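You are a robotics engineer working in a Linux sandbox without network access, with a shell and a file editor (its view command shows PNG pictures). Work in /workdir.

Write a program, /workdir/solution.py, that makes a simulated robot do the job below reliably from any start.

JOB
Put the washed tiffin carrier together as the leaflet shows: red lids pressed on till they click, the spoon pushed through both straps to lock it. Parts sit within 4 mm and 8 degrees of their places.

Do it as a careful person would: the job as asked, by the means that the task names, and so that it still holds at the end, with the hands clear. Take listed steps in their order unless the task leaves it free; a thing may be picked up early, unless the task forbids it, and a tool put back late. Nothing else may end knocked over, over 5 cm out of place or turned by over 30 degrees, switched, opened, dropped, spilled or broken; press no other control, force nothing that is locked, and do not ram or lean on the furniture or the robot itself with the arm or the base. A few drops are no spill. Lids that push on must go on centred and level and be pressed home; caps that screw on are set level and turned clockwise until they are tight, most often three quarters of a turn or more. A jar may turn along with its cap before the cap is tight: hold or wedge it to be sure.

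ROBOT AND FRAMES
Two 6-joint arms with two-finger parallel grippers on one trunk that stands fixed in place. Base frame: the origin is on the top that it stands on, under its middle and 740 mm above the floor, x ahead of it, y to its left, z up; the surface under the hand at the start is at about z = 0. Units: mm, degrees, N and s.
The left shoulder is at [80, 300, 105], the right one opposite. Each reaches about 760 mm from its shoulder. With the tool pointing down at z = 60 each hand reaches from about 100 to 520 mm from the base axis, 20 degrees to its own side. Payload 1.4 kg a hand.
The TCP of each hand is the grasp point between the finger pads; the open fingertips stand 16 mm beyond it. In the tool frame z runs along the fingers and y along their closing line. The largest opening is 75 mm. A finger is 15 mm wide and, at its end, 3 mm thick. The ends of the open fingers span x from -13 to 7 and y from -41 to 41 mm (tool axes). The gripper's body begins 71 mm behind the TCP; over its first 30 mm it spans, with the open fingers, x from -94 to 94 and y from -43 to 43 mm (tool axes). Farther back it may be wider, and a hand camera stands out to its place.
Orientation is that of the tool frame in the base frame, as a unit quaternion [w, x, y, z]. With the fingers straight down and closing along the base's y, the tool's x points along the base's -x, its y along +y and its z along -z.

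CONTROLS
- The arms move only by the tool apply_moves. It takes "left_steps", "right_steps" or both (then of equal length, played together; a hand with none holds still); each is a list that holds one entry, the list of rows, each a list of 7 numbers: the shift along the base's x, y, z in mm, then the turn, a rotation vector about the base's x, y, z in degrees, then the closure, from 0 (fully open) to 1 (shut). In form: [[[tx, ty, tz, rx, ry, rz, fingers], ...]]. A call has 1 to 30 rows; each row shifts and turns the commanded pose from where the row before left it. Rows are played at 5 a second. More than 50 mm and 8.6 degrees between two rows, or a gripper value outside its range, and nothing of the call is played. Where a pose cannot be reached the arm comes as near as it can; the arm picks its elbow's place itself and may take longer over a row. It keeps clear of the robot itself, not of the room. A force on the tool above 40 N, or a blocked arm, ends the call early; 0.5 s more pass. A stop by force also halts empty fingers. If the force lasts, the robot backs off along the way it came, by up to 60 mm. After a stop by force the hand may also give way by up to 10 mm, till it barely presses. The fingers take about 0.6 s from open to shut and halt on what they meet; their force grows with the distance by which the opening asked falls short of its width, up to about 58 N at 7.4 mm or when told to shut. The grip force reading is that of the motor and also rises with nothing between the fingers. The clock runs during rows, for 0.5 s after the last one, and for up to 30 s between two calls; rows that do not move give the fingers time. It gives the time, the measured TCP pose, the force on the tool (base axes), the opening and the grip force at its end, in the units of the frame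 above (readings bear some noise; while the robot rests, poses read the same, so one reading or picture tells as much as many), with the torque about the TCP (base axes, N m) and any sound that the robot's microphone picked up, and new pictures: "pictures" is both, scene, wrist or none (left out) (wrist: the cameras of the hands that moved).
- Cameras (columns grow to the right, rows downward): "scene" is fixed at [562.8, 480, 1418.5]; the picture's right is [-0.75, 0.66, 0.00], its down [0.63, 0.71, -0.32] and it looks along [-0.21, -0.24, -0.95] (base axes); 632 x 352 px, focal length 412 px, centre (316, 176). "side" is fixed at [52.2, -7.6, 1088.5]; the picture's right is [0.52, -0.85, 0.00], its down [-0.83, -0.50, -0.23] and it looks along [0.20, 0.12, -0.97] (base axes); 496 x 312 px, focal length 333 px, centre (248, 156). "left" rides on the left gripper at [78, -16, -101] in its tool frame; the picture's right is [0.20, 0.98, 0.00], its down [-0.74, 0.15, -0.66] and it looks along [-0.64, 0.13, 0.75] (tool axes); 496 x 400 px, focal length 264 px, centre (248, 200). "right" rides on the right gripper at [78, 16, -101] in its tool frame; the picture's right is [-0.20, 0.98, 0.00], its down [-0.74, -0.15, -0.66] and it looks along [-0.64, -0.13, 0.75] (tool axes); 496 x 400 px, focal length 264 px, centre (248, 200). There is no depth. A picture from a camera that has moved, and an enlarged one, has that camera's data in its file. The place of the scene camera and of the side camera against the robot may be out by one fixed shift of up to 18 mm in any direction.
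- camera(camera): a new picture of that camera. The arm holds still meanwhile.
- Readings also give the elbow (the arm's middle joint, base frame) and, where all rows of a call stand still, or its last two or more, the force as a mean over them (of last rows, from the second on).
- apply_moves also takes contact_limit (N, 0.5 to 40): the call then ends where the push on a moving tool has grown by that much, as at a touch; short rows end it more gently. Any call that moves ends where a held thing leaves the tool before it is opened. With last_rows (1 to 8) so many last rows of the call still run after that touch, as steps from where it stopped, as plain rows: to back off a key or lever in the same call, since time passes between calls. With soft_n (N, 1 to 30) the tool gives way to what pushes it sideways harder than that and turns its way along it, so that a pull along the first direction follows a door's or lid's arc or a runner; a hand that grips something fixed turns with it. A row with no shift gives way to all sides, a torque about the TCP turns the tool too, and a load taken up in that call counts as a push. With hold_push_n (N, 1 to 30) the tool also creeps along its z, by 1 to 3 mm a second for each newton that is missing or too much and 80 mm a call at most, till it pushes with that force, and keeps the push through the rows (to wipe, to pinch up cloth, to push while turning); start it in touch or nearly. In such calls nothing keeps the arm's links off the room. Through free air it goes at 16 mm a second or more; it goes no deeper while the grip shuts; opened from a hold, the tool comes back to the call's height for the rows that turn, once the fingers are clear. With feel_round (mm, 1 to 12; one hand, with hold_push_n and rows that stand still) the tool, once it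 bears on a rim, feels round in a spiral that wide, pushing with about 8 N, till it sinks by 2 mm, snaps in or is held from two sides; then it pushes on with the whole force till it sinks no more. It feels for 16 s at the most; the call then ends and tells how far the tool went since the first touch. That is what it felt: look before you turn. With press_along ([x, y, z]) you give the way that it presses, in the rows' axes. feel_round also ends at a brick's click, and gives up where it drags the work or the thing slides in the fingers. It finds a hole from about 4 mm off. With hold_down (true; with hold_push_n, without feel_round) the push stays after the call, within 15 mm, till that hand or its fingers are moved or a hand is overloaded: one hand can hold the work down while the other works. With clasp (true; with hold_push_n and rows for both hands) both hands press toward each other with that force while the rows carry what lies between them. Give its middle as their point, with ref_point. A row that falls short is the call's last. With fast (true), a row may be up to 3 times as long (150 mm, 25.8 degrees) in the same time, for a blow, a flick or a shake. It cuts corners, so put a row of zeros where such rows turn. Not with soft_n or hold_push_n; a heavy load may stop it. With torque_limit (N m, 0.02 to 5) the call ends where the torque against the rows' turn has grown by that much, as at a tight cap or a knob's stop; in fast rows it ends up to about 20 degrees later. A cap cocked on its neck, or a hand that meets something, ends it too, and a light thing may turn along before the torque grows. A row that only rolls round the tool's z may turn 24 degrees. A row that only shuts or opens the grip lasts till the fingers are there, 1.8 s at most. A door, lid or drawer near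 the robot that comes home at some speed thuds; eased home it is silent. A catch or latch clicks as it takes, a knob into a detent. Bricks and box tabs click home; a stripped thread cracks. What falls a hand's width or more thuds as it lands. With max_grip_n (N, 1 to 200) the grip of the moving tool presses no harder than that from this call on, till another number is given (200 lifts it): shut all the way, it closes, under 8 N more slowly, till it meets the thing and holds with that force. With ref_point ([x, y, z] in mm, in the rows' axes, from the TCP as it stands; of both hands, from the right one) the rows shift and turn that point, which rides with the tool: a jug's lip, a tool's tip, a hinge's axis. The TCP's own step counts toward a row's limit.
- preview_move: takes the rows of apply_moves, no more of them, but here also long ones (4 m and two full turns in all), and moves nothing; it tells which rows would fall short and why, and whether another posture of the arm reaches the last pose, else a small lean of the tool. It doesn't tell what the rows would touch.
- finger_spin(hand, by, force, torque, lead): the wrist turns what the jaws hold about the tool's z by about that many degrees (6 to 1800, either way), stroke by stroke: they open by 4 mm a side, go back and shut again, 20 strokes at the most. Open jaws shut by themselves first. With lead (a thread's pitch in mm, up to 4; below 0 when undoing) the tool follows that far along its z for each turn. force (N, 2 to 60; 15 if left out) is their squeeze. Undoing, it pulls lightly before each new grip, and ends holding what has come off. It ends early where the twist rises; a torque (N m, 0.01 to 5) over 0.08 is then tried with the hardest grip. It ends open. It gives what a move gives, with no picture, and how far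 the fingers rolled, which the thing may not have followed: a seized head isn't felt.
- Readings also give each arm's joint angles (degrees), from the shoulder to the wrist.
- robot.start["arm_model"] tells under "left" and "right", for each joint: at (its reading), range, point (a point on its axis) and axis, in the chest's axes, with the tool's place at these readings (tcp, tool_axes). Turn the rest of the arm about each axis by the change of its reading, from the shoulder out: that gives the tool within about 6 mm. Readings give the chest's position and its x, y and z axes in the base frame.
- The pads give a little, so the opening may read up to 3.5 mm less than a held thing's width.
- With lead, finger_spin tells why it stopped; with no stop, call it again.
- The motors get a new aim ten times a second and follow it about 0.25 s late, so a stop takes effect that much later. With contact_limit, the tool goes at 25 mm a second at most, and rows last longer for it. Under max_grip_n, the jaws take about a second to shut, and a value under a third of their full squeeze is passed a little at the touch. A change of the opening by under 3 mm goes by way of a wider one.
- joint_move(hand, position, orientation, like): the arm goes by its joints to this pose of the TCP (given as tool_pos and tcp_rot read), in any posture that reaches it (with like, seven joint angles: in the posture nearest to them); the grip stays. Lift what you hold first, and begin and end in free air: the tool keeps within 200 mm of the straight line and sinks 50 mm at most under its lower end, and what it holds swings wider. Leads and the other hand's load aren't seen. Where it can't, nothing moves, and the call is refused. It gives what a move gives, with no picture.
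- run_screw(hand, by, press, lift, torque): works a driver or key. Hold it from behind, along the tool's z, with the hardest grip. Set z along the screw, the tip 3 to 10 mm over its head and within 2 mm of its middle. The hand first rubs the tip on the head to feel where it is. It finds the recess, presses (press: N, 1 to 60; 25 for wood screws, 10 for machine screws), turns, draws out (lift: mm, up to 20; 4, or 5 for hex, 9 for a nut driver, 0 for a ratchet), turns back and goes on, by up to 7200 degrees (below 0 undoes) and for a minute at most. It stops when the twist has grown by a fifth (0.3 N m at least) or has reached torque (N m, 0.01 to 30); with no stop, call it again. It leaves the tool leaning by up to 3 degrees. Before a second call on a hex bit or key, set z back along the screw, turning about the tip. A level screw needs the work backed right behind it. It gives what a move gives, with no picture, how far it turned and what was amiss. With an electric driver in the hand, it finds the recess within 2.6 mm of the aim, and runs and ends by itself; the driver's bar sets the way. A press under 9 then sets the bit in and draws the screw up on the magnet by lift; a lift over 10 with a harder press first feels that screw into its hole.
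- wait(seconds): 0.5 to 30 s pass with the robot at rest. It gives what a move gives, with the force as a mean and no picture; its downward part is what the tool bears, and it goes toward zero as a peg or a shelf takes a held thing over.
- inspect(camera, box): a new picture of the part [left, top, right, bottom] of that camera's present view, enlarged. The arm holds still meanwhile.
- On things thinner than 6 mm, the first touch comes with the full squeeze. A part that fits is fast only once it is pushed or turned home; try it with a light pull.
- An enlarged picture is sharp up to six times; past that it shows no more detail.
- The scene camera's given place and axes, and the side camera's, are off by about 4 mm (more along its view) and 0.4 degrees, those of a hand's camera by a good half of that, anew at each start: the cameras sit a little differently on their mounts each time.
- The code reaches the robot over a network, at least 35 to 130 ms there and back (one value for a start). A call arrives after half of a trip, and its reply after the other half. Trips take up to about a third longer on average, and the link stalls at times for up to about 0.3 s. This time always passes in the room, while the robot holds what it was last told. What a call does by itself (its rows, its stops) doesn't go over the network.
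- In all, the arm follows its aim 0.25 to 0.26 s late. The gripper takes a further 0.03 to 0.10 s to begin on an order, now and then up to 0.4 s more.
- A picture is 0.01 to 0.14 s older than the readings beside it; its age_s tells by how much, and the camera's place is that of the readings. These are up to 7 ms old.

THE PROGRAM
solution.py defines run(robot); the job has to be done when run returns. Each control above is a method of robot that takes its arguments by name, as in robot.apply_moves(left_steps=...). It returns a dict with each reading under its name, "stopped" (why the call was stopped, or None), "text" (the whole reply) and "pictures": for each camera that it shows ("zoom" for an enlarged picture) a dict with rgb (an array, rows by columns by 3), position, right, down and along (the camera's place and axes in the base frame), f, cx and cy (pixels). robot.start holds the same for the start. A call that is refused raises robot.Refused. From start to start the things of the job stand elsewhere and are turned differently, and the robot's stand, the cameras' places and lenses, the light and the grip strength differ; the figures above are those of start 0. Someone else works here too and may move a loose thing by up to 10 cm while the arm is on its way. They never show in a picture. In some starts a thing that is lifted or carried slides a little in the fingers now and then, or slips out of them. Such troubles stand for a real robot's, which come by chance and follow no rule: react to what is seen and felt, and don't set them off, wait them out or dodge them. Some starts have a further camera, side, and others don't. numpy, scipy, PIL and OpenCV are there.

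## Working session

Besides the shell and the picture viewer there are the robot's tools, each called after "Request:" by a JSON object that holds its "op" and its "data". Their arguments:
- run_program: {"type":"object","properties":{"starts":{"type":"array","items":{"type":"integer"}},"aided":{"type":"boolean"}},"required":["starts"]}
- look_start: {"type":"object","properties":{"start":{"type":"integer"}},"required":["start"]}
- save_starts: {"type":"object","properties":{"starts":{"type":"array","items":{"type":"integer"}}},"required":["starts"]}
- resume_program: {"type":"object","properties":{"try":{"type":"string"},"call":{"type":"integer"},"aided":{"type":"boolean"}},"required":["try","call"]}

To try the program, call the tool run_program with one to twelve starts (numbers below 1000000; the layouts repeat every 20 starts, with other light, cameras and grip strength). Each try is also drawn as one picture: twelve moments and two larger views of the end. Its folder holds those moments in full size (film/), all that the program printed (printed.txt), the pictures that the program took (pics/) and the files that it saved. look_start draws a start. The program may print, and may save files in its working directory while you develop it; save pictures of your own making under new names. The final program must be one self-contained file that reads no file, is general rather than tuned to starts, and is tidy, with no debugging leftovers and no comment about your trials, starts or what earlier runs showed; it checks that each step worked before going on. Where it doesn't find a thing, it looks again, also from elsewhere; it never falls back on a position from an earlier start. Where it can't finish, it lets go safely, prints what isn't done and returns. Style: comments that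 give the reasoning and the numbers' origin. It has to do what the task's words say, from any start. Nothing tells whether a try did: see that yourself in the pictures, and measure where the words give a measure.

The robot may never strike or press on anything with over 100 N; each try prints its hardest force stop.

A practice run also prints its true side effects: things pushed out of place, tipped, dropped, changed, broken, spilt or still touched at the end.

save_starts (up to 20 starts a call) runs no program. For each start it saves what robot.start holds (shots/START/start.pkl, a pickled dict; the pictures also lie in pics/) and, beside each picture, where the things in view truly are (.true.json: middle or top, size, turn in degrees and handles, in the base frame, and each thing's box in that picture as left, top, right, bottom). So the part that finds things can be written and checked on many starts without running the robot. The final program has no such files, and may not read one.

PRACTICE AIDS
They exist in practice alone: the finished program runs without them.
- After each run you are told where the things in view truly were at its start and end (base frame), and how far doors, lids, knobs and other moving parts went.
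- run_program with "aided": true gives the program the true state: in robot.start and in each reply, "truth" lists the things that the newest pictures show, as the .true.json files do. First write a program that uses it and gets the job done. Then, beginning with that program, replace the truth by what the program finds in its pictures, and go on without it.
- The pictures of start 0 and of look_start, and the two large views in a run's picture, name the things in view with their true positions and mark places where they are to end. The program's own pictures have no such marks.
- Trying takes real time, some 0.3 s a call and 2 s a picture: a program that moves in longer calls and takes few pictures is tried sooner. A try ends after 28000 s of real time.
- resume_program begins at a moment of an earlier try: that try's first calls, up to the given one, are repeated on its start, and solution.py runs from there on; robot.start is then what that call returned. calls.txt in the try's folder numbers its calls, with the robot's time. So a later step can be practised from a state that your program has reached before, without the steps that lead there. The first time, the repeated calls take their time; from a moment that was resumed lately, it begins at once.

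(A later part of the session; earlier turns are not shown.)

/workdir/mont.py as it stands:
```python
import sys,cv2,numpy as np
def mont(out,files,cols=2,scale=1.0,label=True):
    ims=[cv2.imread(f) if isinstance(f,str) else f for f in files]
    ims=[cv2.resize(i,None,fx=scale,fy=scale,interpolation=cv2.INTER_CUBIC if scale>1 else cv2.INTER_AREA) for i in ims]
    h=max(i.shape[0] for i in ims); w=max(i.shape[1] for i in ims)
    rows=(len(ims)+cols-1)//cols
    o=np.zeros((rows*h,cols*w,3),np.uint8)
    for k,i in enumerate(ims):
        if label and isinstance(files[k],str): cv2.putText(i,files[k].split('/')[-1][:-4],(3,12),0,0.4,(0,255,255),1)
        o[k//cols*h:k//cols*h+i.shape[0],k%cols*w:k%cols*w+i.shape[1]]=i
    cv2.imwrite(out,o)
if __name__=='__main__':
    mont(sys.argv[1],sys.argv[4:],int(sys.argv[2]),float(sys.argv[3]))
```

View /workdir/tmp/a.png

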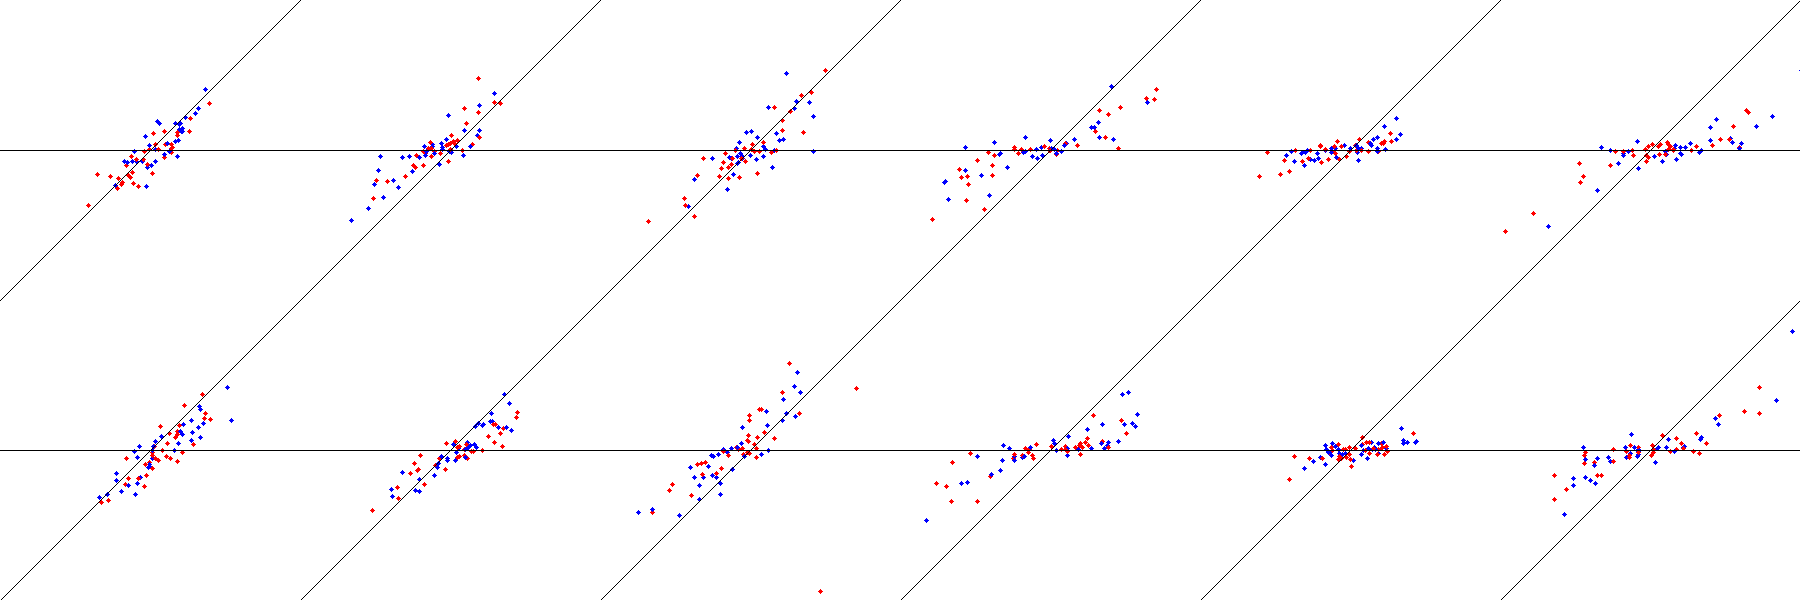

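```bash
cd /workdir && ls -la . src tmp
```

```text
.:
total 112
drwxr-xr-x  8 agent agent 4096 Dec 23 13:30 .
drwxr-xr-x 22 root  root  4096 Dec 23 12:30 ..
-rw-r--r--  1 agent agent 1591 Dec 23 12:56 an.py
-rw-r--r--  1 agent agent 1067 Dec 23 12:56 cal1.py
-rw-r--r--  1 agent agent 1788 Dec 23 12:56 cal2.py
-rw-r--r--  1 agent agent 1803 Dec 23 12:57 cal3.py
-rw-r--r--  1 agent agent 1696 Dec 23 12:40 e1.py
-rw-r--r--  1 agent agent 1837 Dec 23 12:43 e2.py
-rw-r--r--  1 agent agent 1929 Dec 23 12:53 e3.py
-rw-r--r--  1 agent agent 2036 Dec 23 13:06 e4.py
-rw-r--r--  1 agent agent 2712 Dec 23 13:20 e5.py
-rw-r--r--  1 agent agent 1638 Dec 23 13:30 e6.py
-rw-r--r--  1 agent agent 2435 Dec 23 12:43 explib.py
-rw-r--r--  1 agent agent 2020 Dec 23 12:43 k0.py
-rw-r--r--  1 agent agent 2053 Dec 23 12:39 kin.py
-rw-r--r--  1 agent agent 2067 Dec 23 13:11 meas.py
-rw-r--r--  1 agent agent  748 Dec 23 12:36 mont.py
drwxr-xr-x  2 agent agent 4096 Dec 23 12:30 pics
drwxr-xr-x 13 agent agent 4096 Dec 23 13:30 runs
drwxr-xr-x 22 agent agent 4096 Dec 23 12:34 shots
-rw-r--r--  1 agent agent 6093 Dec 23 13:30 solution.py
drwxr-xr-x  2 agent agent 4096 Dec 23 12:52 src
drwxr-xr-x  3 agent agent 4096 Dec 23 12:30 start0
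drwxr-xr-x  2 agent agent 4096 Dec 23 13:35 tmp
-rw-r--r--  1 agent agent 1141 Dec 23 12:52 vt.py

src:
total 36
drwxr-xr-x 2 agent agent  4096 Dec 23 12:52 .
drwxr-xr-x 8 agent agent  4096 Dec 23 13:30 ..
-rw-r--r-- 1 agent agent  5888 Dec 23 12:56 a_geometry.py
-rw-r--r-- 1 agent agent  5922 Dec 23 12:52 b_shapes0.py
-rw-r--r-- 1 agent agent 10823 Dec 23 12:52 c_vision.py

tmp:
total 32728
drwxr-xr-x 2 agent agent    4096 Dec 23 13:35 .
drwxr-xr-x 8 agent agent    4096 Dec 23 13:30 ..
-rw-r--r-- 1 agent agent   28960 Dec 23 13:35 a.png
-rw-r--r-- 1 agent agent  908864 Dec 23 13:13 b.png
-rw-r--r-- 1 agent agent 1662560 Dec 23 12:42 c.png
-rw-r--r-- 1 agent agent  259283 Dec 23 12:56 cal.pkl
-rw-r--r-- 1 agent agent 2225224 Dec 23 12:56 cal0.png
-rw-r--r-- 1 agent agent 2476937 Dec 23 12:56 cal1.png
-rw-r--r-- 1 agent agent 2091549 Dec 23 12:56 cal13.png
-rw-r--r-- 1 agent agent 2260932 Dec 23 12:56 cal6.png
-rw-r--r-- 1 agent agent     326 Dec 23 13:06 chk.py
-rw-r--r-- 1 agent agent     442 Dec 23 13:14 dv.pkl
-rw-r--r-- 1 agent agent     770 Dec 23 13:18 f1.py
-rw-r--r-- 1 agent agent    1034 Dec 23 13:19 f2.py
-rw-r--r-- 1 agent agent     771 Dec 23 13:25 f3.py
-rw-r--r-- 1 agent agent     579 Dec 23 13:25 f4.py
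-rw-r--r-- 1 agent agent    1076 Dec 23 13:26 f5.py
-rw-r--r-- 1 agent agent    3593 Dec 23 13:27 f6.py
-rw-r--r-- 1 agent agent     602 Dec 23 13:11 fv.pkl
-rw-r--r-- 1 agent agent  349099 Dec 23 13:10 g00.png
-rw-r--r-- 1 agent agent  292748 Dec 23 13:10 g01.png
-rw-r--r-- 1 agent agent  288014 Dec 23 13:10 g02.png
-rw-r--r-- 1 agent agent  308704 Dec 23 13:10 g03.png
-rw-r--r-- 1 agent agent  289280 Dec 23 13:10 g04.png
-rw-r--r-- 1 agent agent  342928 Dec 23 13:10 g05.png
-rw-r--r-- 1 agent agent  339734 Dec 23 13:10 g06.png
-rw-r--r-- 1 agent agent  328112 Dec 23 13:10 g07.png
-rw-r--r-- 1 agent agent  285906 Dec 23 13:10 g08.png
-rw-r--r-- 1 agent agent  346251 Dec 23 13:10 g09.png
-rw-r--r-- 1 agent agent  305565 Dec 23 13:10 g10.png
-rw-r--r-- 1 agent agent  339294 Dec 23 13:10 g11.png
-rw-r--r-- 1 agent agent  316195 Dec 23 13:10 g12.png
-rw-r--r-- 1 agent agent  278728 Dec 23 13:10 g13.png
-rw-r--r-- 1 agent agent  282826 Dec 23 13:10 g14.png
-rw-r--r-- 1 agent agent  287258 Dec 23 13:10 g15.png
-rw-r--r-- 1 agent agent  301893 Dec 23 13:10 g16.png
-rw-r--r-- 1 agent agent  298515 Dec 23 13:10 g17.png
-rw-r--r-- 1 agent agent  291854 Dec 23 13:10 g18.png
-rw-r--r-- 1 agent agent  301014 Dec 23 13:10 g19.png
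-rw-r--r-- 1 agent agent  295314 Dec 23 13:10 g20.png
-rw-r--r-- 1 agent agent  285427 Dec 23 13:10 g21.png
-rw-r--r-- 1 agent agent  287595 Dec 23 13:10 g22.png
-rw-r--r-- 1 agent agent  306681 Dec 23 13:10 g23.png
-rw-r--r-- 1 agent agent  302915 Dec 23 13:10 g24.png
-rw-r--r-- 1 agent agent  282685 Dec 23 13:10 g25.png
-rw-r--r-- 1 agent agent  283832 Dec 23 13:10 g26.png
-rw-r--r-- 1 agent agent  315332 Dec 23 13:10 g27.png
-rw-r--r-- 1 agent agent  287935 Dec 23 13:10 g28.png
-rw-r--r-- 1 agent agent  314717 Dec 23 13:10 g29.png
-rw-r--r-- 1 agent agent  289758 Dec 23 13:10 g30.png
-rw-r--r-- 1 agent agent  331850 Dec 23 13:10 g31.png
-rw-r--r-- 1 agent agent  315717 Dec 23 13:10 g32.png
-rw-r--r-- 1 agent agent  279884 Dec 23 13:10 g33.png
-rw-r--r-- 1 agent agent  323947 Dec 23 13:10 g34.png
-rw-r--r-- 1 agent agent  283851 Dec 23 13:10 g35.png
-rw-r--r-- 1 agent agent  263463 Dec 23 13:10 g36.png
-rw-r--r-- 1 agent agent  262662 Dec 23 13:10 g37.png
-rw-r--r-- 1 agent agent  262478 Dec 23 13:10 g38.png
-rw-r--r-- 1 agent agent  260752 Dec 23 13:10 g39.png
-rw-r--r-- 1 agent agent  266813 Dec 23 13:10 g40.png
-rw-r--r-- 1 agent agent  244773 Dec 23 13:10 g41.png
-rw-r--r-- 1 agent agent  256882 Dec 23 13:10 g42.png
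-rw-r--r-- 1 agent agent  250974 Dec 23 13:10 g43.png
-rw-r--r-- 1 agent agent  212852 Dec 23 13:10 g44.png
-rw-r--r-- 1 agent agent  175250 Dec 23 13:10 g45.png
-rw-r--r-- 1 agent agent  275544 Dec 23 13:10 g46.png
-rw-r--r-- 1 agent agent  253249 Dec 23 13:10 g47.png
-rw-r--r-- 1 agent agent  273847 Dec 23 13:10 g48.png
-rw-r--r-- 1 agent agent  244908 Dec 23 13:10 g49.png
-rw-r--r-- 1 agent agent     602 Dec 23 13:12 hv.pkl
-rw-r--r-- 1 agent agent    2278 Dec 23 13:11 m1.py
-rw-r--r-- 1 agent agent    1790 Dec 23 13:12 m2.py
-rw-r--r-- 1 agent agent    2045 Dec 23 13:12 m3.py
-rw-r--r-- 1 agent agent    1357 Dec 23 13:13 m4.py
-rw-r--r-- 1 agent agent     186 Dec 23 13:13 m5.py
-rw-r--r-- 1 agent agent    1181 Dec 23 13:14 m6.py
-rw-r--r-- 1 agent agent    1304 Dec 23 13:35 s1.py
-rw-r--r-- 1 agent agent 2085869 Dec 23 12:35 sc0.png
-rw-r--r-- 1 agent agent 2038747 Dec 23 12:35 sc12.png
-rw-r--r-- 1 agent agent  715603 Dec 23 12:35 sc18.png
-rw-r--r-- 1 agent agent 2085397 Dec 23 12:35 sc6.png
```

```bash
cd /workdir && cat src/a_geometry.py src/b_shapes0.py
```

```text
import itertools

import cv2
import numpy as np
from scipy.spatial import ConvexHull
from scipy.spatial.transform import Rotation

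# ======================================================================================
# Poses (4 x 4 matrices) and the arms' kinematics
# ======================================================================================


def rotation(vector):
    return Rotation.from_rotvec(np.radians(vector)).as_matrix()


def rotation_vector(matrix):
    return np.degrees(Rotation.from_matrix(matrix[..., :3, :3]).as_rotvec())


def pose(place=(0, 0, 0), turn=(0, 0, 0)):
    """A pose from a place and a rotation vector (or a rotation matrix)."""
    result = np.eye(4)
    result[:3, :3] = turn if np.ndim(turn) == 2 else rotation(turn)
    result[:3, 3] = place
    return result


def upright(x, y, z, yaw=0.0):
    return pose((x, y, z), (0, 0, yaw))


def shifted(frame, shift):
    """The pose moved along the axes of the frame that it is given in."""
    result = frame.copy()
    result[..., :3, 3] += shift
    return result


def nudged(frame, step):
    """The pose after a small step (shift, rotation vector) in its own axes."""
    return frame @ pose(step[:3], step[3:])


def step_between(a, b):
    """The step that nudges pose a into pose b."""
    relative = inverse(a) @ b
    return np.concatenate([relative[:3, 3], rotation_vector(relative)])


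def inverse(frame):
    return np.linalg.inv(frame)


def carry(frame, points):
    """Points given in the axes of a pose (or of a stack of poses), in the outer axes."""
    points = np.asarray(points, float)
    if frame.ndim == 2:
        return points @ frame[:3, :3].T + frame[:3, 3]
    return points @ np.swapaxes(frame[..., :3, :3], -1, -2) + frame[..., None, :3, 3]


def yaw_of(frame):
    return np.degrees(np.arctan2(frame[1, 0], frame[0, 0]))


def lean_of(frame):
    return np.degrees(np.arccos(np.clip(frame[2, 2], -1, 1)))


def wrapped(angle, period=360.0):
    return (angle + period / 2) % period - period / 2


def unit(vectors):
    vectors = np.asarray(vectors, float)
    return vectors / (np.linalg.norm(vectors, axis=-1, keepdims=True) + 1e-12)


def norm(vectors):
    return np.linalg.norm(vectors, axis=-1)


SIDE = {"left": 1, "right": -1}
# The arm's measures, read off robot.start["arm_model"] (mm and degrees).
SHOULDER_OFFSET, UPPER_ARM, FOREARM, WRIST_LINK = 20.0, 264.0, 252.2, 74.0
ELBOW_STRAIGHT = 13.76  # the elbow's reading when upper arm and forearm are in line
TCP_FROM_WRIST = np.array([44.1, 0.0, 166.3])  # in the tool's axes, from where joints 5 and 6 cross
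JOINT_LOW = np.array([-148, -88, ELBOW_STRAIGHT + 8, -88, 2, -118.0])
JOINT_HIGH = np.array([173, 118, 175, 88, 178, 118.0])
UP = np.array([0.0, 0.0, 1.0])


def arm_foot(side):
    """The point of joint 1's axis at the shoulder's height."""
    return np.array([60.0, 300.0 * side, 105.0])


def arm_points(side, joints):
    """Shoulder, elbow, joint 4, wrist centre and the tool's pose for joint angles (or a stack)."""
    q = np.radians(np.moveaxis(np.asarray(joints, float), -1, 0))[..., None]
    out = np.cos(q[0]) * [1, 0, 0] + np.sin(-side * q[0]) * [0, 1, 0]
    across = np.cross(UP, out)

    def pitched(angle):
        return np.sin(angle) * out + np.cos(angle) * UP

    link, swing, roll = pitched(q[1] + q[2] + q[3]), side * (q[4] - np.pi / 2), -side * q[5]
    shoulder = arm_foot(side) + SHOULDER_OFFSET * out
    elbow = shoulder + UPPER_ARM * pitched(q[1])
    knuckle = elbow + FOREARM * pitched(q[1] + q[2] - np.radians(ELBOW_STRAIGHT))
    wrist = knuckle + WRIST_LINK * link
    z = np.cos(swing) * link + np.sin(swing) * across
    unrolled = np.cross(across, link)
    x = np.cos(roll) * unrolled + np.sin(roll) * np.cross(z, unrolled)
    tool = np.zeros(z.shape[:-1] + (4, 4))
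    tool[..., :3, :3] = np.stack([x, np.cross(z, x), z], axis=-1)
    tool[..., :3, 3] = wrist + tool[..., :3, :3] @ TCP_FROM_WRIST
    tool[..., 3, 3] = 1
    return shoulder, elbow, knuckle, wrist, tool


def tool_pose(side, joints):
    return arm_points(side, joints)[4]


def joints_for(side, tool):
    """The elbow-up joint angles for a tool pose (or a stack); NaN where it is too far."""
    wrist = tool[..., :3, 3] - tool[..., :3, :3] @ TCP_FROM_WRIST - arm_foot(side)
    out = unit(wrist * [1, 1, 0])
    across = np.cross(UP, out)
    x, z = tool[..., :3, 0], tool[..., :3, 2]
    swing = np.arcsin(np.clip((z * across).sum(-1), -1, 1))
    pitch = np.arctan2((z * out).sum(-1), z[..., 2]) % (2 * np.pi)
    reach = (wrist * out).sum(-1) - SHOULDER_OFFSET - WRIST_LINK * np.sin(pitch)
    rise = wrist[..., 2] - WRIST_LINK * np.cos(pitch)
    cosine = (reach ** 2 + rise ** 2 - UPPER_ARM ** 2 - FOREARM ** 2) / (2 * UPPER_ARM * FOREARM)
    bend = np.where(np.abs(cosine) <= 1, np.arccos(np.clip(cosine, -1, 1)), np.nan)
    q2 = np.arctan2(reach, rise) - np.arctan2(FOREARM * np.sin(bend), UPPER_ARM + FOREARM * np.cos(bend))
    q3 = bend + np.radians(ELBOW_STRAIGHT)
    unrolled = np.cross(across, np.sin(pitch)[..., None] * out + np.cos(pitch)[..., None] * UP)
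    roll = np.arctan2((x * np.cross(z, unrolled)).sum(-1), (x * unrolled).sum(-1))
    heading = np.arctan2(out[..., 1], out[..., 0])
    return np.degrees(np.stack([-side * heading, q2, q3, pitch - q2 - q3, np.pi / 2 + side * swing, -side * roll], -1))


def joint_room(joints):
    """Degrees left to the nearest joint limit; below zero where a pose is out of reach."""
    return np.nan_to_num(np.minimum(joints - JOINT_LOW, JOINT_HIGH - joints).min(axis=-1), nan=-99)


def hand_turn(heading, tilt):
    """The tool's pose at the origin with a level closing line.

    `heading` is the compass direction from the camera to the fingers; a positive `tilt` points the
    fingers that way, which lowers the camera.
    """
    return pose(turn=rotation((0, 0, heading)) @ rotation((0, 180 - tilt, 0)))

# ======================================================================================
# Shapes: the edges that a part shows, and the solids that hide things behind them
# ======================================================================================


class Tube:
    """A thin upright wall, closed below if it has a floor and above if it has a roof."""

    def __init__(self, radius, low, high, floor=False, roof=False, at=(0, 0)):
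        self.radius, self.low, self.high, self.at = radius, low, high, np.array([*at, 0.0])
        self.levels = [level for level, closed in ((low, floor), (high, roof)) if closed]

    def hides(self, points, eye):
        start = points - self.at
        ray = unit(eye - points)
        a = (ray[:, :2] ** 2).sum(1) + 1e-9
        b = (start[:, :2] * ray[:, :2]).sum(1)
        square = b * b - a * ((start[:, :2] ** 2).sum(1) - self.radius ** 2)
        hidden = np.zeros(len(points), bool)
        length = norm(eye - points)
        for sign in (-1, 1):
            reach = (-b + sign * np.sqrt(np.maximum(square, 0))) / a
            level = start[:, 2] + reach * ray[:, 2]
            hidden |= (square > 0) & (reach > 0.3) & (reach < length) & (level > self.low) & (level < self.high)
        for level in self.levels:
            reach = (level - start[:, 2]) / np.where(np.abs(ray[:, 2]) < 1e-6, 1e-6, ray[:, 2])
            spot = start[:, :2] + reach[:, None] * ray[:, :2]
            hidden |= (reach > 0.3) & (reach < length) & (norm(spot) < self.radius)
        return hidden


class Hull:
    """The convex solid round some corner points, grown by a margin."""

    def __init__(self, corners, margin=0.0):
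        planes = np.unique(ConvexHull(corners).equations.round(6), axis=0)
        self.normals, self.offsets = planes[:, :3], planes[:, 3] - margin

    def hides(self, points, eye):
        near = points @ self.normals.T + self.offsets
        far = eye @ self.normals.T + self.offsets
        share = near / np.where(np.abs(near - far) < 1e-9, 1e-9, near - far)
        enter = np.where(near > far, share, -np.inf).max(axis=1)
        leave = np.where(near <= far, share, np.inf).min(axis=1)
        return np.maximum(enter, 0) < np.minimum(leave, 1)


def corners(xs, ys, zs):
    return np.array(list(itertools.product(xs, ys, zs)), float)


class Shape:
    """Edge points with their tangents and labels, and the solids of a part, in its own axes."""

    def __init__(self):
        self.points, self.tangents = np.zeros((0, 3)), np.zeros((0, 3))
        self.labels = np.zeros(0, "U8")
        self.solids, self.flanks = [], []

    def _add(self, points, tangents, label):
        self.points = np.vstack([self.points, points])
        self.tangents = np.vstack([self.tangents, tangents])
        self.labels = np.append(self.labels, [label] * len(points))
        return self

    def circle(self, radius, z, label, at=(0, 0), spacing=3.0):
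        angle = np.linspace(0, 2 * np.pi, int(2 * np.pi * radius / spacing), endpoint=False)
        ring = np.stack([np.cos(angle), np.sin(angle), 0 * angle], axis=1)
        return self._add(ring * radius + [*at, z], np.cross([0, 0, 1], ring), label)

    def line(self, *ends, label, spacing=3.0):
        for a, b in zip(np.array(ends, float), np.array(ends[1:], float)):
            count = max(1, round(norm(b - a) / spacing))
            share = (np.arange(count)[:, None] + 0.5) / count
            self._add(a + share * (b - a), np.tile(unit(b - a), (count, 1)), label)
        return self

    def block(self, xs, ys, zs, label, spacing=3.0, shortest=4.0):
        """A box with those of its edges that are long enough to be seen as lines."""
        for a, b in itertools.combinations(corners(xs, ys, zs), 2):
            if (a != b).sum() == 1 and norm(b - a) >= shortest:
                self.line(a, b, label=label, spacing=spacing)
        return self.solid(Hull(corners(xs, ys, zs), -0.15))

    def flank(self, a, b, radius, label, spacing=3.0):
        """The two outlines of a round bar from a to b; where they lie depends on the eye."""
        self.flanks.append((np.array(a, float), np.array(b, float), radius, label, spacing))
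        return self

    def solid(self, *solids):
        self.solids += solids
        return self

    def include(self, other, frame=np.eye(4)):
        """Take in the edges and solids of another shape that stands at this pose."""
        self.points = np.vstack([self.points, carry(frame, other.points)])
        self.tangents = np.vstack([self.tangents, other.tangents @ frame[:3, :3].T])
        self.labels = np.append(self.labels, other.labels)
        self.flanks += [(carry(frame, a), carry(frame, b), *rest) for a, b, *rest in other.flanks]
        return self.solid(Placed(other, frame))

    def hides(self, points, eye):
        hidden = np.zeros(len(points), bool)
        for solid in self.solids:
            hidden[~hidden] = solid.hides(points[~hidden], eye)
        return hidden

    def edges_seen_from(self, eye):
        seen = Shape()._add(self.points, self.tangents, "")
        seen.labels = self.labels
        for a, b, radius, label, spacing in self.flanks:
            axis = unit(b - a)
            toward = (eye - a) - axis * ((eye - a) @ axis)
            share = radius / max(norm(toward), 1.01 * radius)
            for side in (-1, 1):
                out = radius * (share * unit(toward) + side * np.sqrt(1 - share ** 2) * np.cross(axis, unit(toward)))
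                seen.line(a + out, b + out, label=label, spacing=spacing)
        keep = ~self.hides(seen.points, eye)
        return seen.points[keep], seen.tangents[keep], seen.labels[keep]


class Placed:
    """A solid that stands at a pose."""

    def __init__(self, solid, frame):
        self.inner, self.back = solid, inverse(frame)

    def hides(self, points, eye):
        return self.inner.hides(carry(self.back, points), carry(self.back, eye))
```

```bash
cd /workdir && cat src/c_vision.py vt.py an.py
```

```text
# ======================================================================================
# Pictures, and fitting a part's edges to them
# ======================================================================================


class Picture:
    """One picture with its lens data; `frame` is the camera's pose as the robot reads it."""

    BINS = 12  # edge directions told apart in the coarse search

    def __init__(self, data):
        self.rgb = np.ascontiguousarray(data["rgb"])
        self.height, self.width = self.rgb.shape[:2]
        self.f = float(data["f"])
        self.centre = np.array([data["cx"], data["cy"]]) - 0.5  # pixel middles are at n + 0.5
        axes = np.stack([data["right"], data["down"], data["along"]], axis=1)
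        self.frame = pose(data["position"], Rotation.from_matrix(axes).as_matrix())
        self._slopes = None
        self._nearness = {}

    def pixels(self, points):
        """Where points, given in the camera's axes, show."""
        return self.centre + self.f * points[..., :2] / np.maximum(points[..., 2:], 1.0)

    def inside(self, pixels, border=3):
        return ((pixels >= border) & (pixels < np.array([self.width, self.height]) - border)).all(-1)

    @staticmethod
    def sample(image, pixels):
        flat = pixels.reshape(-1, pixels.shape[-2], 2).astype(np.float32)
        values = cv2.remap(image, flat, None, cv2.INTER_LINEAR, borderMode=cv2.BORDER_REPLICATE)
        return values.reshape(pixels.shape[:-1] + image.shape[2:])

    @property
    def slopes(self):
        """Colour slopes along columns and rows, in units of the picture's own grain."""
        if self._slopes is None:
            # The root evens out the contrast of edges in dark and in bright places.
            smooth = cv2.GaussianBlur(np.sqrt(self.rgb.astype(np.float32) + 8), (0, 0), 0.8)
            dx = cv2.Scharr(smooth, -1, 1, 0) / 32
            dy = cv2.Scharr(smooth, -1, 0, 1) / 32
            grain = np.percentile(norm(dx[::3, ::3]) + norm(dy[::3, ::3]), 35) / 2
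            scale = 1 / np.clip(grain, 0.035, 0.08)
            self._slopes = dx * scale, dy * scale
        return self._slopes

    def nearness(self, reach):
        """For each edge direction, a map that is 1 on such edges and fades over `reach` pixels."""
        if "distance" not in self._nearness:
            dx, dy = self.slopes
            xx, yy, xy = (dx * dx).sum(2), (dy * dy).sum(2), (dx * dy).sum(2)
            angle = 0.5 * np.arctan2(2 * xy, xx - yy)
            strength = np.sqrt(np.hypot(xx - yy, 2 * xy))
            edges = cv2.Canny((strength * np.cos(angle) * 20).astype(np.int16),
                              (strength * np.sin(angle) * 20).astype(np.int16), 45, 90, L2gradient=True) > 0
            maps = []
            for k in range(self.BINS):
                alike = np.abs(wrapped(np.degrees(angle) - 180 * k / self.BINS, 180)) < 16
                maps.append(cv2.distanceTransform((~(edges & alike)).astype(np.uint8), cv2.DIST_L2, 3))
            self._nearness["distance"] = np.minimum(np.stack(maps), 1e3)
        if reach not in self._nearness:
            self._nearness[reach] = 1 / (1 + (self._nearness["distance"] / reach) ** 2)
        return self._nearness[reach]


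class Outline:
    """The edge points of a shape that a camera can see, as they fall in a picture."""

    def __init__(self, picture, shape, in_camera, blockers=()):
        eye = inverse(in_camera)[:3, 3]
        points, tangents, labels = shape.edges_seen_from(eye)
        seen = carry(in_camera, points)
        keep = picture.inside(picture.pixels(seen)) & (seen[:, 2] > 20)
        for solid, solid_in_camera in blockers:
            back = inverse(solid_in_camera)
            keep[keep] = ~solid.hides(carry(back, seen[keep]), back[:3, 3])
        points, seen, self.labels = points[keep], seen[keep], labels[keep]
        self.count = len(points)
        self.pixels = picture.pixels(seen)
        # How a point's pixel moves when the point moves along the shape's own axes.
        lens = np.zeros((self.count, 2, 3))
        lens[:, 0, 0] = lens[:, 1, 1] = 1
        lens[:, :, 2] = -seen[:, :2] / seen[:, 2:]
        lens = (lens * (picture.f / seen[:, 2])[:, None, None]) @ in_camera[:3, :3]
        along = unit(np.einsum("nij,nj->ni", lens, tangents[keep]))
        self.normals = np.stack([-along[:, 1], along[:, 0]], axis=1)
        swing = np.radians(np.cross(np.eye(3)[None], points[:, None]))
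        self.motion = np.concatenate([lens, lens @ np.swapaxes(swing, 1, 2)], axis=2)
        self.across = np.einsum("ni,nij->nj", self.normals, self.motion)
        self.points = points

    def bins(self):
        angle = np.degrees(np.arctan2(self.normals[:, 1], self.normals[:, 0]))
        return np.round(angle * Picture.BINS / 180).astype(int) % Picture.BINS

    def edges_nearby(self, picture, reach):
        """Across each point: the offsets (pixels) of the picture's edges and how clear they are."""
        offsets = np.arange(-reach, reach + 0.25, 0.5)
        spots = self.pixels[:, None] + offsets[None, :, None] * self.normals[:, None]
        nx, ny = self.normals[:, None, :1], self.normals[:, None, 1:]
        along = np.stack([-self.normals[:, 1], self.normals[:, 0]], axis=1)[:, None]
        dx, dy = (sum(picture.sample(slope, spots + k * along) for k in (-1.5, 0, 1.5)) / 3
                  for slope in picture.slopes)
        across, sideways = norm(dx * nx + dy * ny), norm(dy * nx - dx * ny)
        before, here, after = across[:, :-2], across[:, 1:-1], across[:, 2:]
        peak = (here > before) & (here >= after) & (here > 2 * sideways[:, 1:-1]) & (here > 1.6)
        vertex = 0.25 * (before - after) / np.minimum(before - 2 * here + after, -1e-6)
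        return offsets[1:-1] + np.clip(vertex, -0.5, 0.5), peak * here ** 2 / (here ** 2 + 16)


class Fit:
    """A shape's pose in a camera's axes, how sure it is, and how much of the outline backs it."""

    def __init__(self, in_camera, information, matched, labels):
        self.in_camera, self.information = in_camera, information
        self.matched, self.labels = matched, labels
        self.count = len(matched)
        self.support = float(matched.mean()) if self.count else 0.0

    def support_of(self, label):
        chosen = self.labels == label
        return float(self.matched[chosen].mean()) if chosen.sum() >= 4 else 0.0


def search_pose(picture, shape, guess, covariance, blockers=(), keep=4):
    """The few poses within the uncertainty of a guess whose outlines lie best on the edges.

    A swarm of poses is drawn from the uncertainty and scored on blurred edge maps; the best
    breed the next, narrower swarm, which is scored on sharper maps.
    """
    outline = Outline(picture, shape, guess, blockers)
    if outline.count < 12:
        return []
    chosen = np.linspace(0, outline.count - 1, min(outline.count, 140)).astype(int)
    points, bins = outline.points[chosen].astype(np.float32), outline.bins()[chosen]
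    values, vectors = np.linalg.eigh(covariance)
    root = vectors * np.sqrt(np.maximum(values, 1e-12))
    effect = outline.across[chosen] @ root  # pixels across the edges for each sigma
    gains, ways = np.linalg.eigh(effect.T @ effect / len(chosen))
    gains = np.sqrt(np.maximum(gains, 1e-9))
    rng = np.random.default_rng(0)

    def scores(swarm, reach):
        steps = swarm @ root.T
        frames = np.zeros((len(swarm), 4, 4), np.float32)
        frames[:, :3, :3], frames[:, :3, 3], frames[:, 3, 3] = rotation(steps[:, 3:]), steps[:, :3], 1
        pixels = np.rint(picture.pixels(carry(guess @ frames, points))).astype(int)
        near = picture.nearness(reach)[bins, np.clip(pixels[..., 1], 0, picture.height - 1),
                                       np.clip(pixels[..., 0], 0, picture.width - 1)]
        return near.mean(axis=1) - 0.004 * (swarm ** 2).sum(axis=1)

    def best_apart(swarm, score, spacing, count):
        spots, picked = swarm @ ways * gains, []
        score = score.copy()
        while len(picked) < count and np.isfinite(score).any():
            picked.append(int(np.argmax(score)))
            score[norm(spots - spots[picked[-1]]) < spacing] = -np.inf
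        return swarm[picked]

    reaches = [r for r in (10, 5, 2.5) if r < gains.max() / 1.5] + [1.2]
    swarm = rng.normal(size=(3000, 6)) * 1.3
    swarm[0] = 0
    for reach in reaches:
        for share in (1.0, 0.5):
            parents = best_apart(swarm, scores(swarm, reach), share * reach, 16)
            spread = np.minimum(0.6 * share * reach / gains, 0.7)
            swarm = np.repeat(parents, 50, axis=0)
            swarm += (rng.normal(size=swarm.shape) * spread) @ ways.T * (np.arange(len(swarm)) % 50 > 0)[:, None]
    return [nudged(guess, root @ best) for best in best_apart(swarm, scores(swarm, 1.2), 1.5, keep)]


def refine_pose(picture, shape, start, guess, covariance, blockers=()):
    """Least squares on the distances between outline and edges; far or faint edges count less."""
    prior = np.linalg.inv(covariance)
    current, fit = start, None
    for sigma in (2.0, 1.2, 0.8):
        outline = Outline(picture, shape, current, blockers)
        if outline.count < 12:
            return None
        offsets, clarity = outline.edges_nearby(picture, 3 * sigma + 1)
        away, step = step_between(guess, current), np.zeros(6)
        for _ in range(4):
            misfit = offsets - (outline.across @ step)[:, None]
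            likely = clarity * np.exp(-0.5 * (misfit / sigma) ** 2)
            likely /= likely.sum(axis=1, keepdims=True) + 0.12
            # Neighbouring points share their errors: some 40 of them are independent, each to 0.5 pixel.
            weight = min(1.0, 40 / outline.count) / 0.5 ** 2
            information = weight * (outline.across.T * likely.sum(axis=1)) @ outline.across
            pull = weight * outline.across.T @ (likely * offsets).sum(axis=1)
            step = np.linalg.solve(information + prior, pull - prior @ away)
        current = nudged(current, step)
        misfit = offsets - (outline.across @ step)[:, None]
        matched = np.minimum((clarity * np.exp(-0.5 * (misfit / 1.0) ** 2)).max(axis=1) / 0.6, 1)
        fit = Fit(current, information, matched, outline.labels)
    fit.surprise = float(step_between(guess, current) @ prior @ step_between(guess, current))
    fit.score = fit.support - 0.004 * fit.surprise
    return fit


def fit_pose(picture, shape, guess, covariance, blockers=()):
    """The best fit of a shape near a guess of its pose in the camera's axes, or None."""
    starts = search_pose(picture, shape, guess, covariance, blockers)
    fits = [refine_pose(picture, shape, start, guess, covariance, blockers) for start in starts]
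    return max((fit for fit in fits if fit), key=lambda fit: fit.score, default=None)
from an import *
import json,time,os
for _f in sorted(glob.glob('/workdir/src/[a-d]_*.py')): exec(compile(open(_f).read(),_f,'exec'))
def loadpic(path):
    d=json.load(open(path+'.json')); d={k:(np.array(v) if isinstance(v,list) else v) for k,v in d.items()}
    d['rgb']=cv2.imread(path+'.png')[:,:,::-1].copy(); return d
def draw(pic,items,s=2,crop=None,gain=1.0):
    im=cv2.resize(np.clip(pic.rgb[:,:,::-1]*gain,0,255).astype(np.uint8),None,fx=s,fy=s,interpolation=cv2.INTER_CUBIC); allp=[]
    for it in items:
        o=Outline(pic,*it[:3]); col=it[3] if len(it)>3 else (0,0,255)
        for p in o.pixels: cv2.circle(im,tuple((((p+.5)*s-.5)*16).round().astype(int).tolist()),10,col,-1,cv2.LINE_AA,4)
        allp.append(o.pixels)
    if crop is not None:
        a=np.vstack(allp)*s; x0,y0=np.maximum(a.min(0)-crop,0).astype(int); x1,y1=(a.max(0)+crop).astype(int); im=im[y0:y1,x0:x1]
    return im
def cam_in(pic,in_camera):
    T=inverse(in_camera); return dict(rgb=pic.rgb,f=pic.f,cx=pic.centre[0]+.5,cy=pic.centre[1]+.5,position=T[:3,3],right=T[:3,0],down=T[:3,1],along=T[:3,2])
def cov(*s): return np.diag(np.array(s,float)**2)
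import pickle,cv2,numpy as np,glob
from k0 import *
from mont import mont
np.set_printoptions(suppress=True,linewidth=200,precision=2)
def rundir(n): return glob.glob(f'/workdir/runs/{n:03d}_*' if isinstance(n,int) else f'/workdir/runs/{n[0]:03d}_start{n[1]}')[0]
def pics(n):
    P=pickle.load(open(rundir(n)+'/pics.pkl','rb'))
    for p in P: p['rgb']=cv2.imdecode(p['rgb'],1)
    return P
def log(n): return pickle.load(open(rundir(n)+'/log.pkl','rb'))
def proj(c,P):
    d=np.asarray(P)-c['position']; z=d@c['along']
    return np.stack([c['cx']+c['f']*(d@c['right'])/z,c['cy']+c['f']*(d@c['down'])/z],-1)
def rect(c,O,U,V,ur,vr,s=3,grid=10,gain=1.0):
    u=np.arange(ur[0],ur[1],1/s); v=np.arange(vr[0],vr[1],1/s)
    P=np.asarray(O)+u[None,:,None]*np.asarray(U)+v[:,None,None]*np.asarray(V)
    m=(proj(c,P)-0.5).astype(np.float32)
    im=cv2.remap(c['rgb'],m[...,0],m[...,1],cv2.INTER_CUBIC)[:,:,::-1]
    im=np.clip(im*gain,0,255).astype(np.uint8).copy(); g=im.copy()
    for x in range(int(np.ceil(ur[0]/grid))*grid,int(ur[1]),grid):
        X=int(round((x-ur[0])*s)); cv2.line(g,(X,0),(X,9999),(0,255,255) if x else (0,0,255),1)
        if x%(2*grid)==0: cv2.putText(im,str(x),(X+1,10),0,.33,(0,255,255));cv2.putText(g,str(x),(X+1,10),0,.33,(0,255,255))
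    for y in range(int(np.ceil(vr[0]/grid))*grid,int(vr[1]),grid):
        Y=int(round((y-vr[0])*s)); cv2.line(g,(0,Y),(9999,Y),(0,255,255) if y else (0,0,255),1)
        if y%(2*grid)==0: cv2.putText(im,str(y),(1,Y-1),0,.33,(0,255,255));cv2.putText(g,str(y),(1,Y-1),0,.33,(0,255,255))
    return cv2.addWeighted(im,.8,g,.2,0)
```

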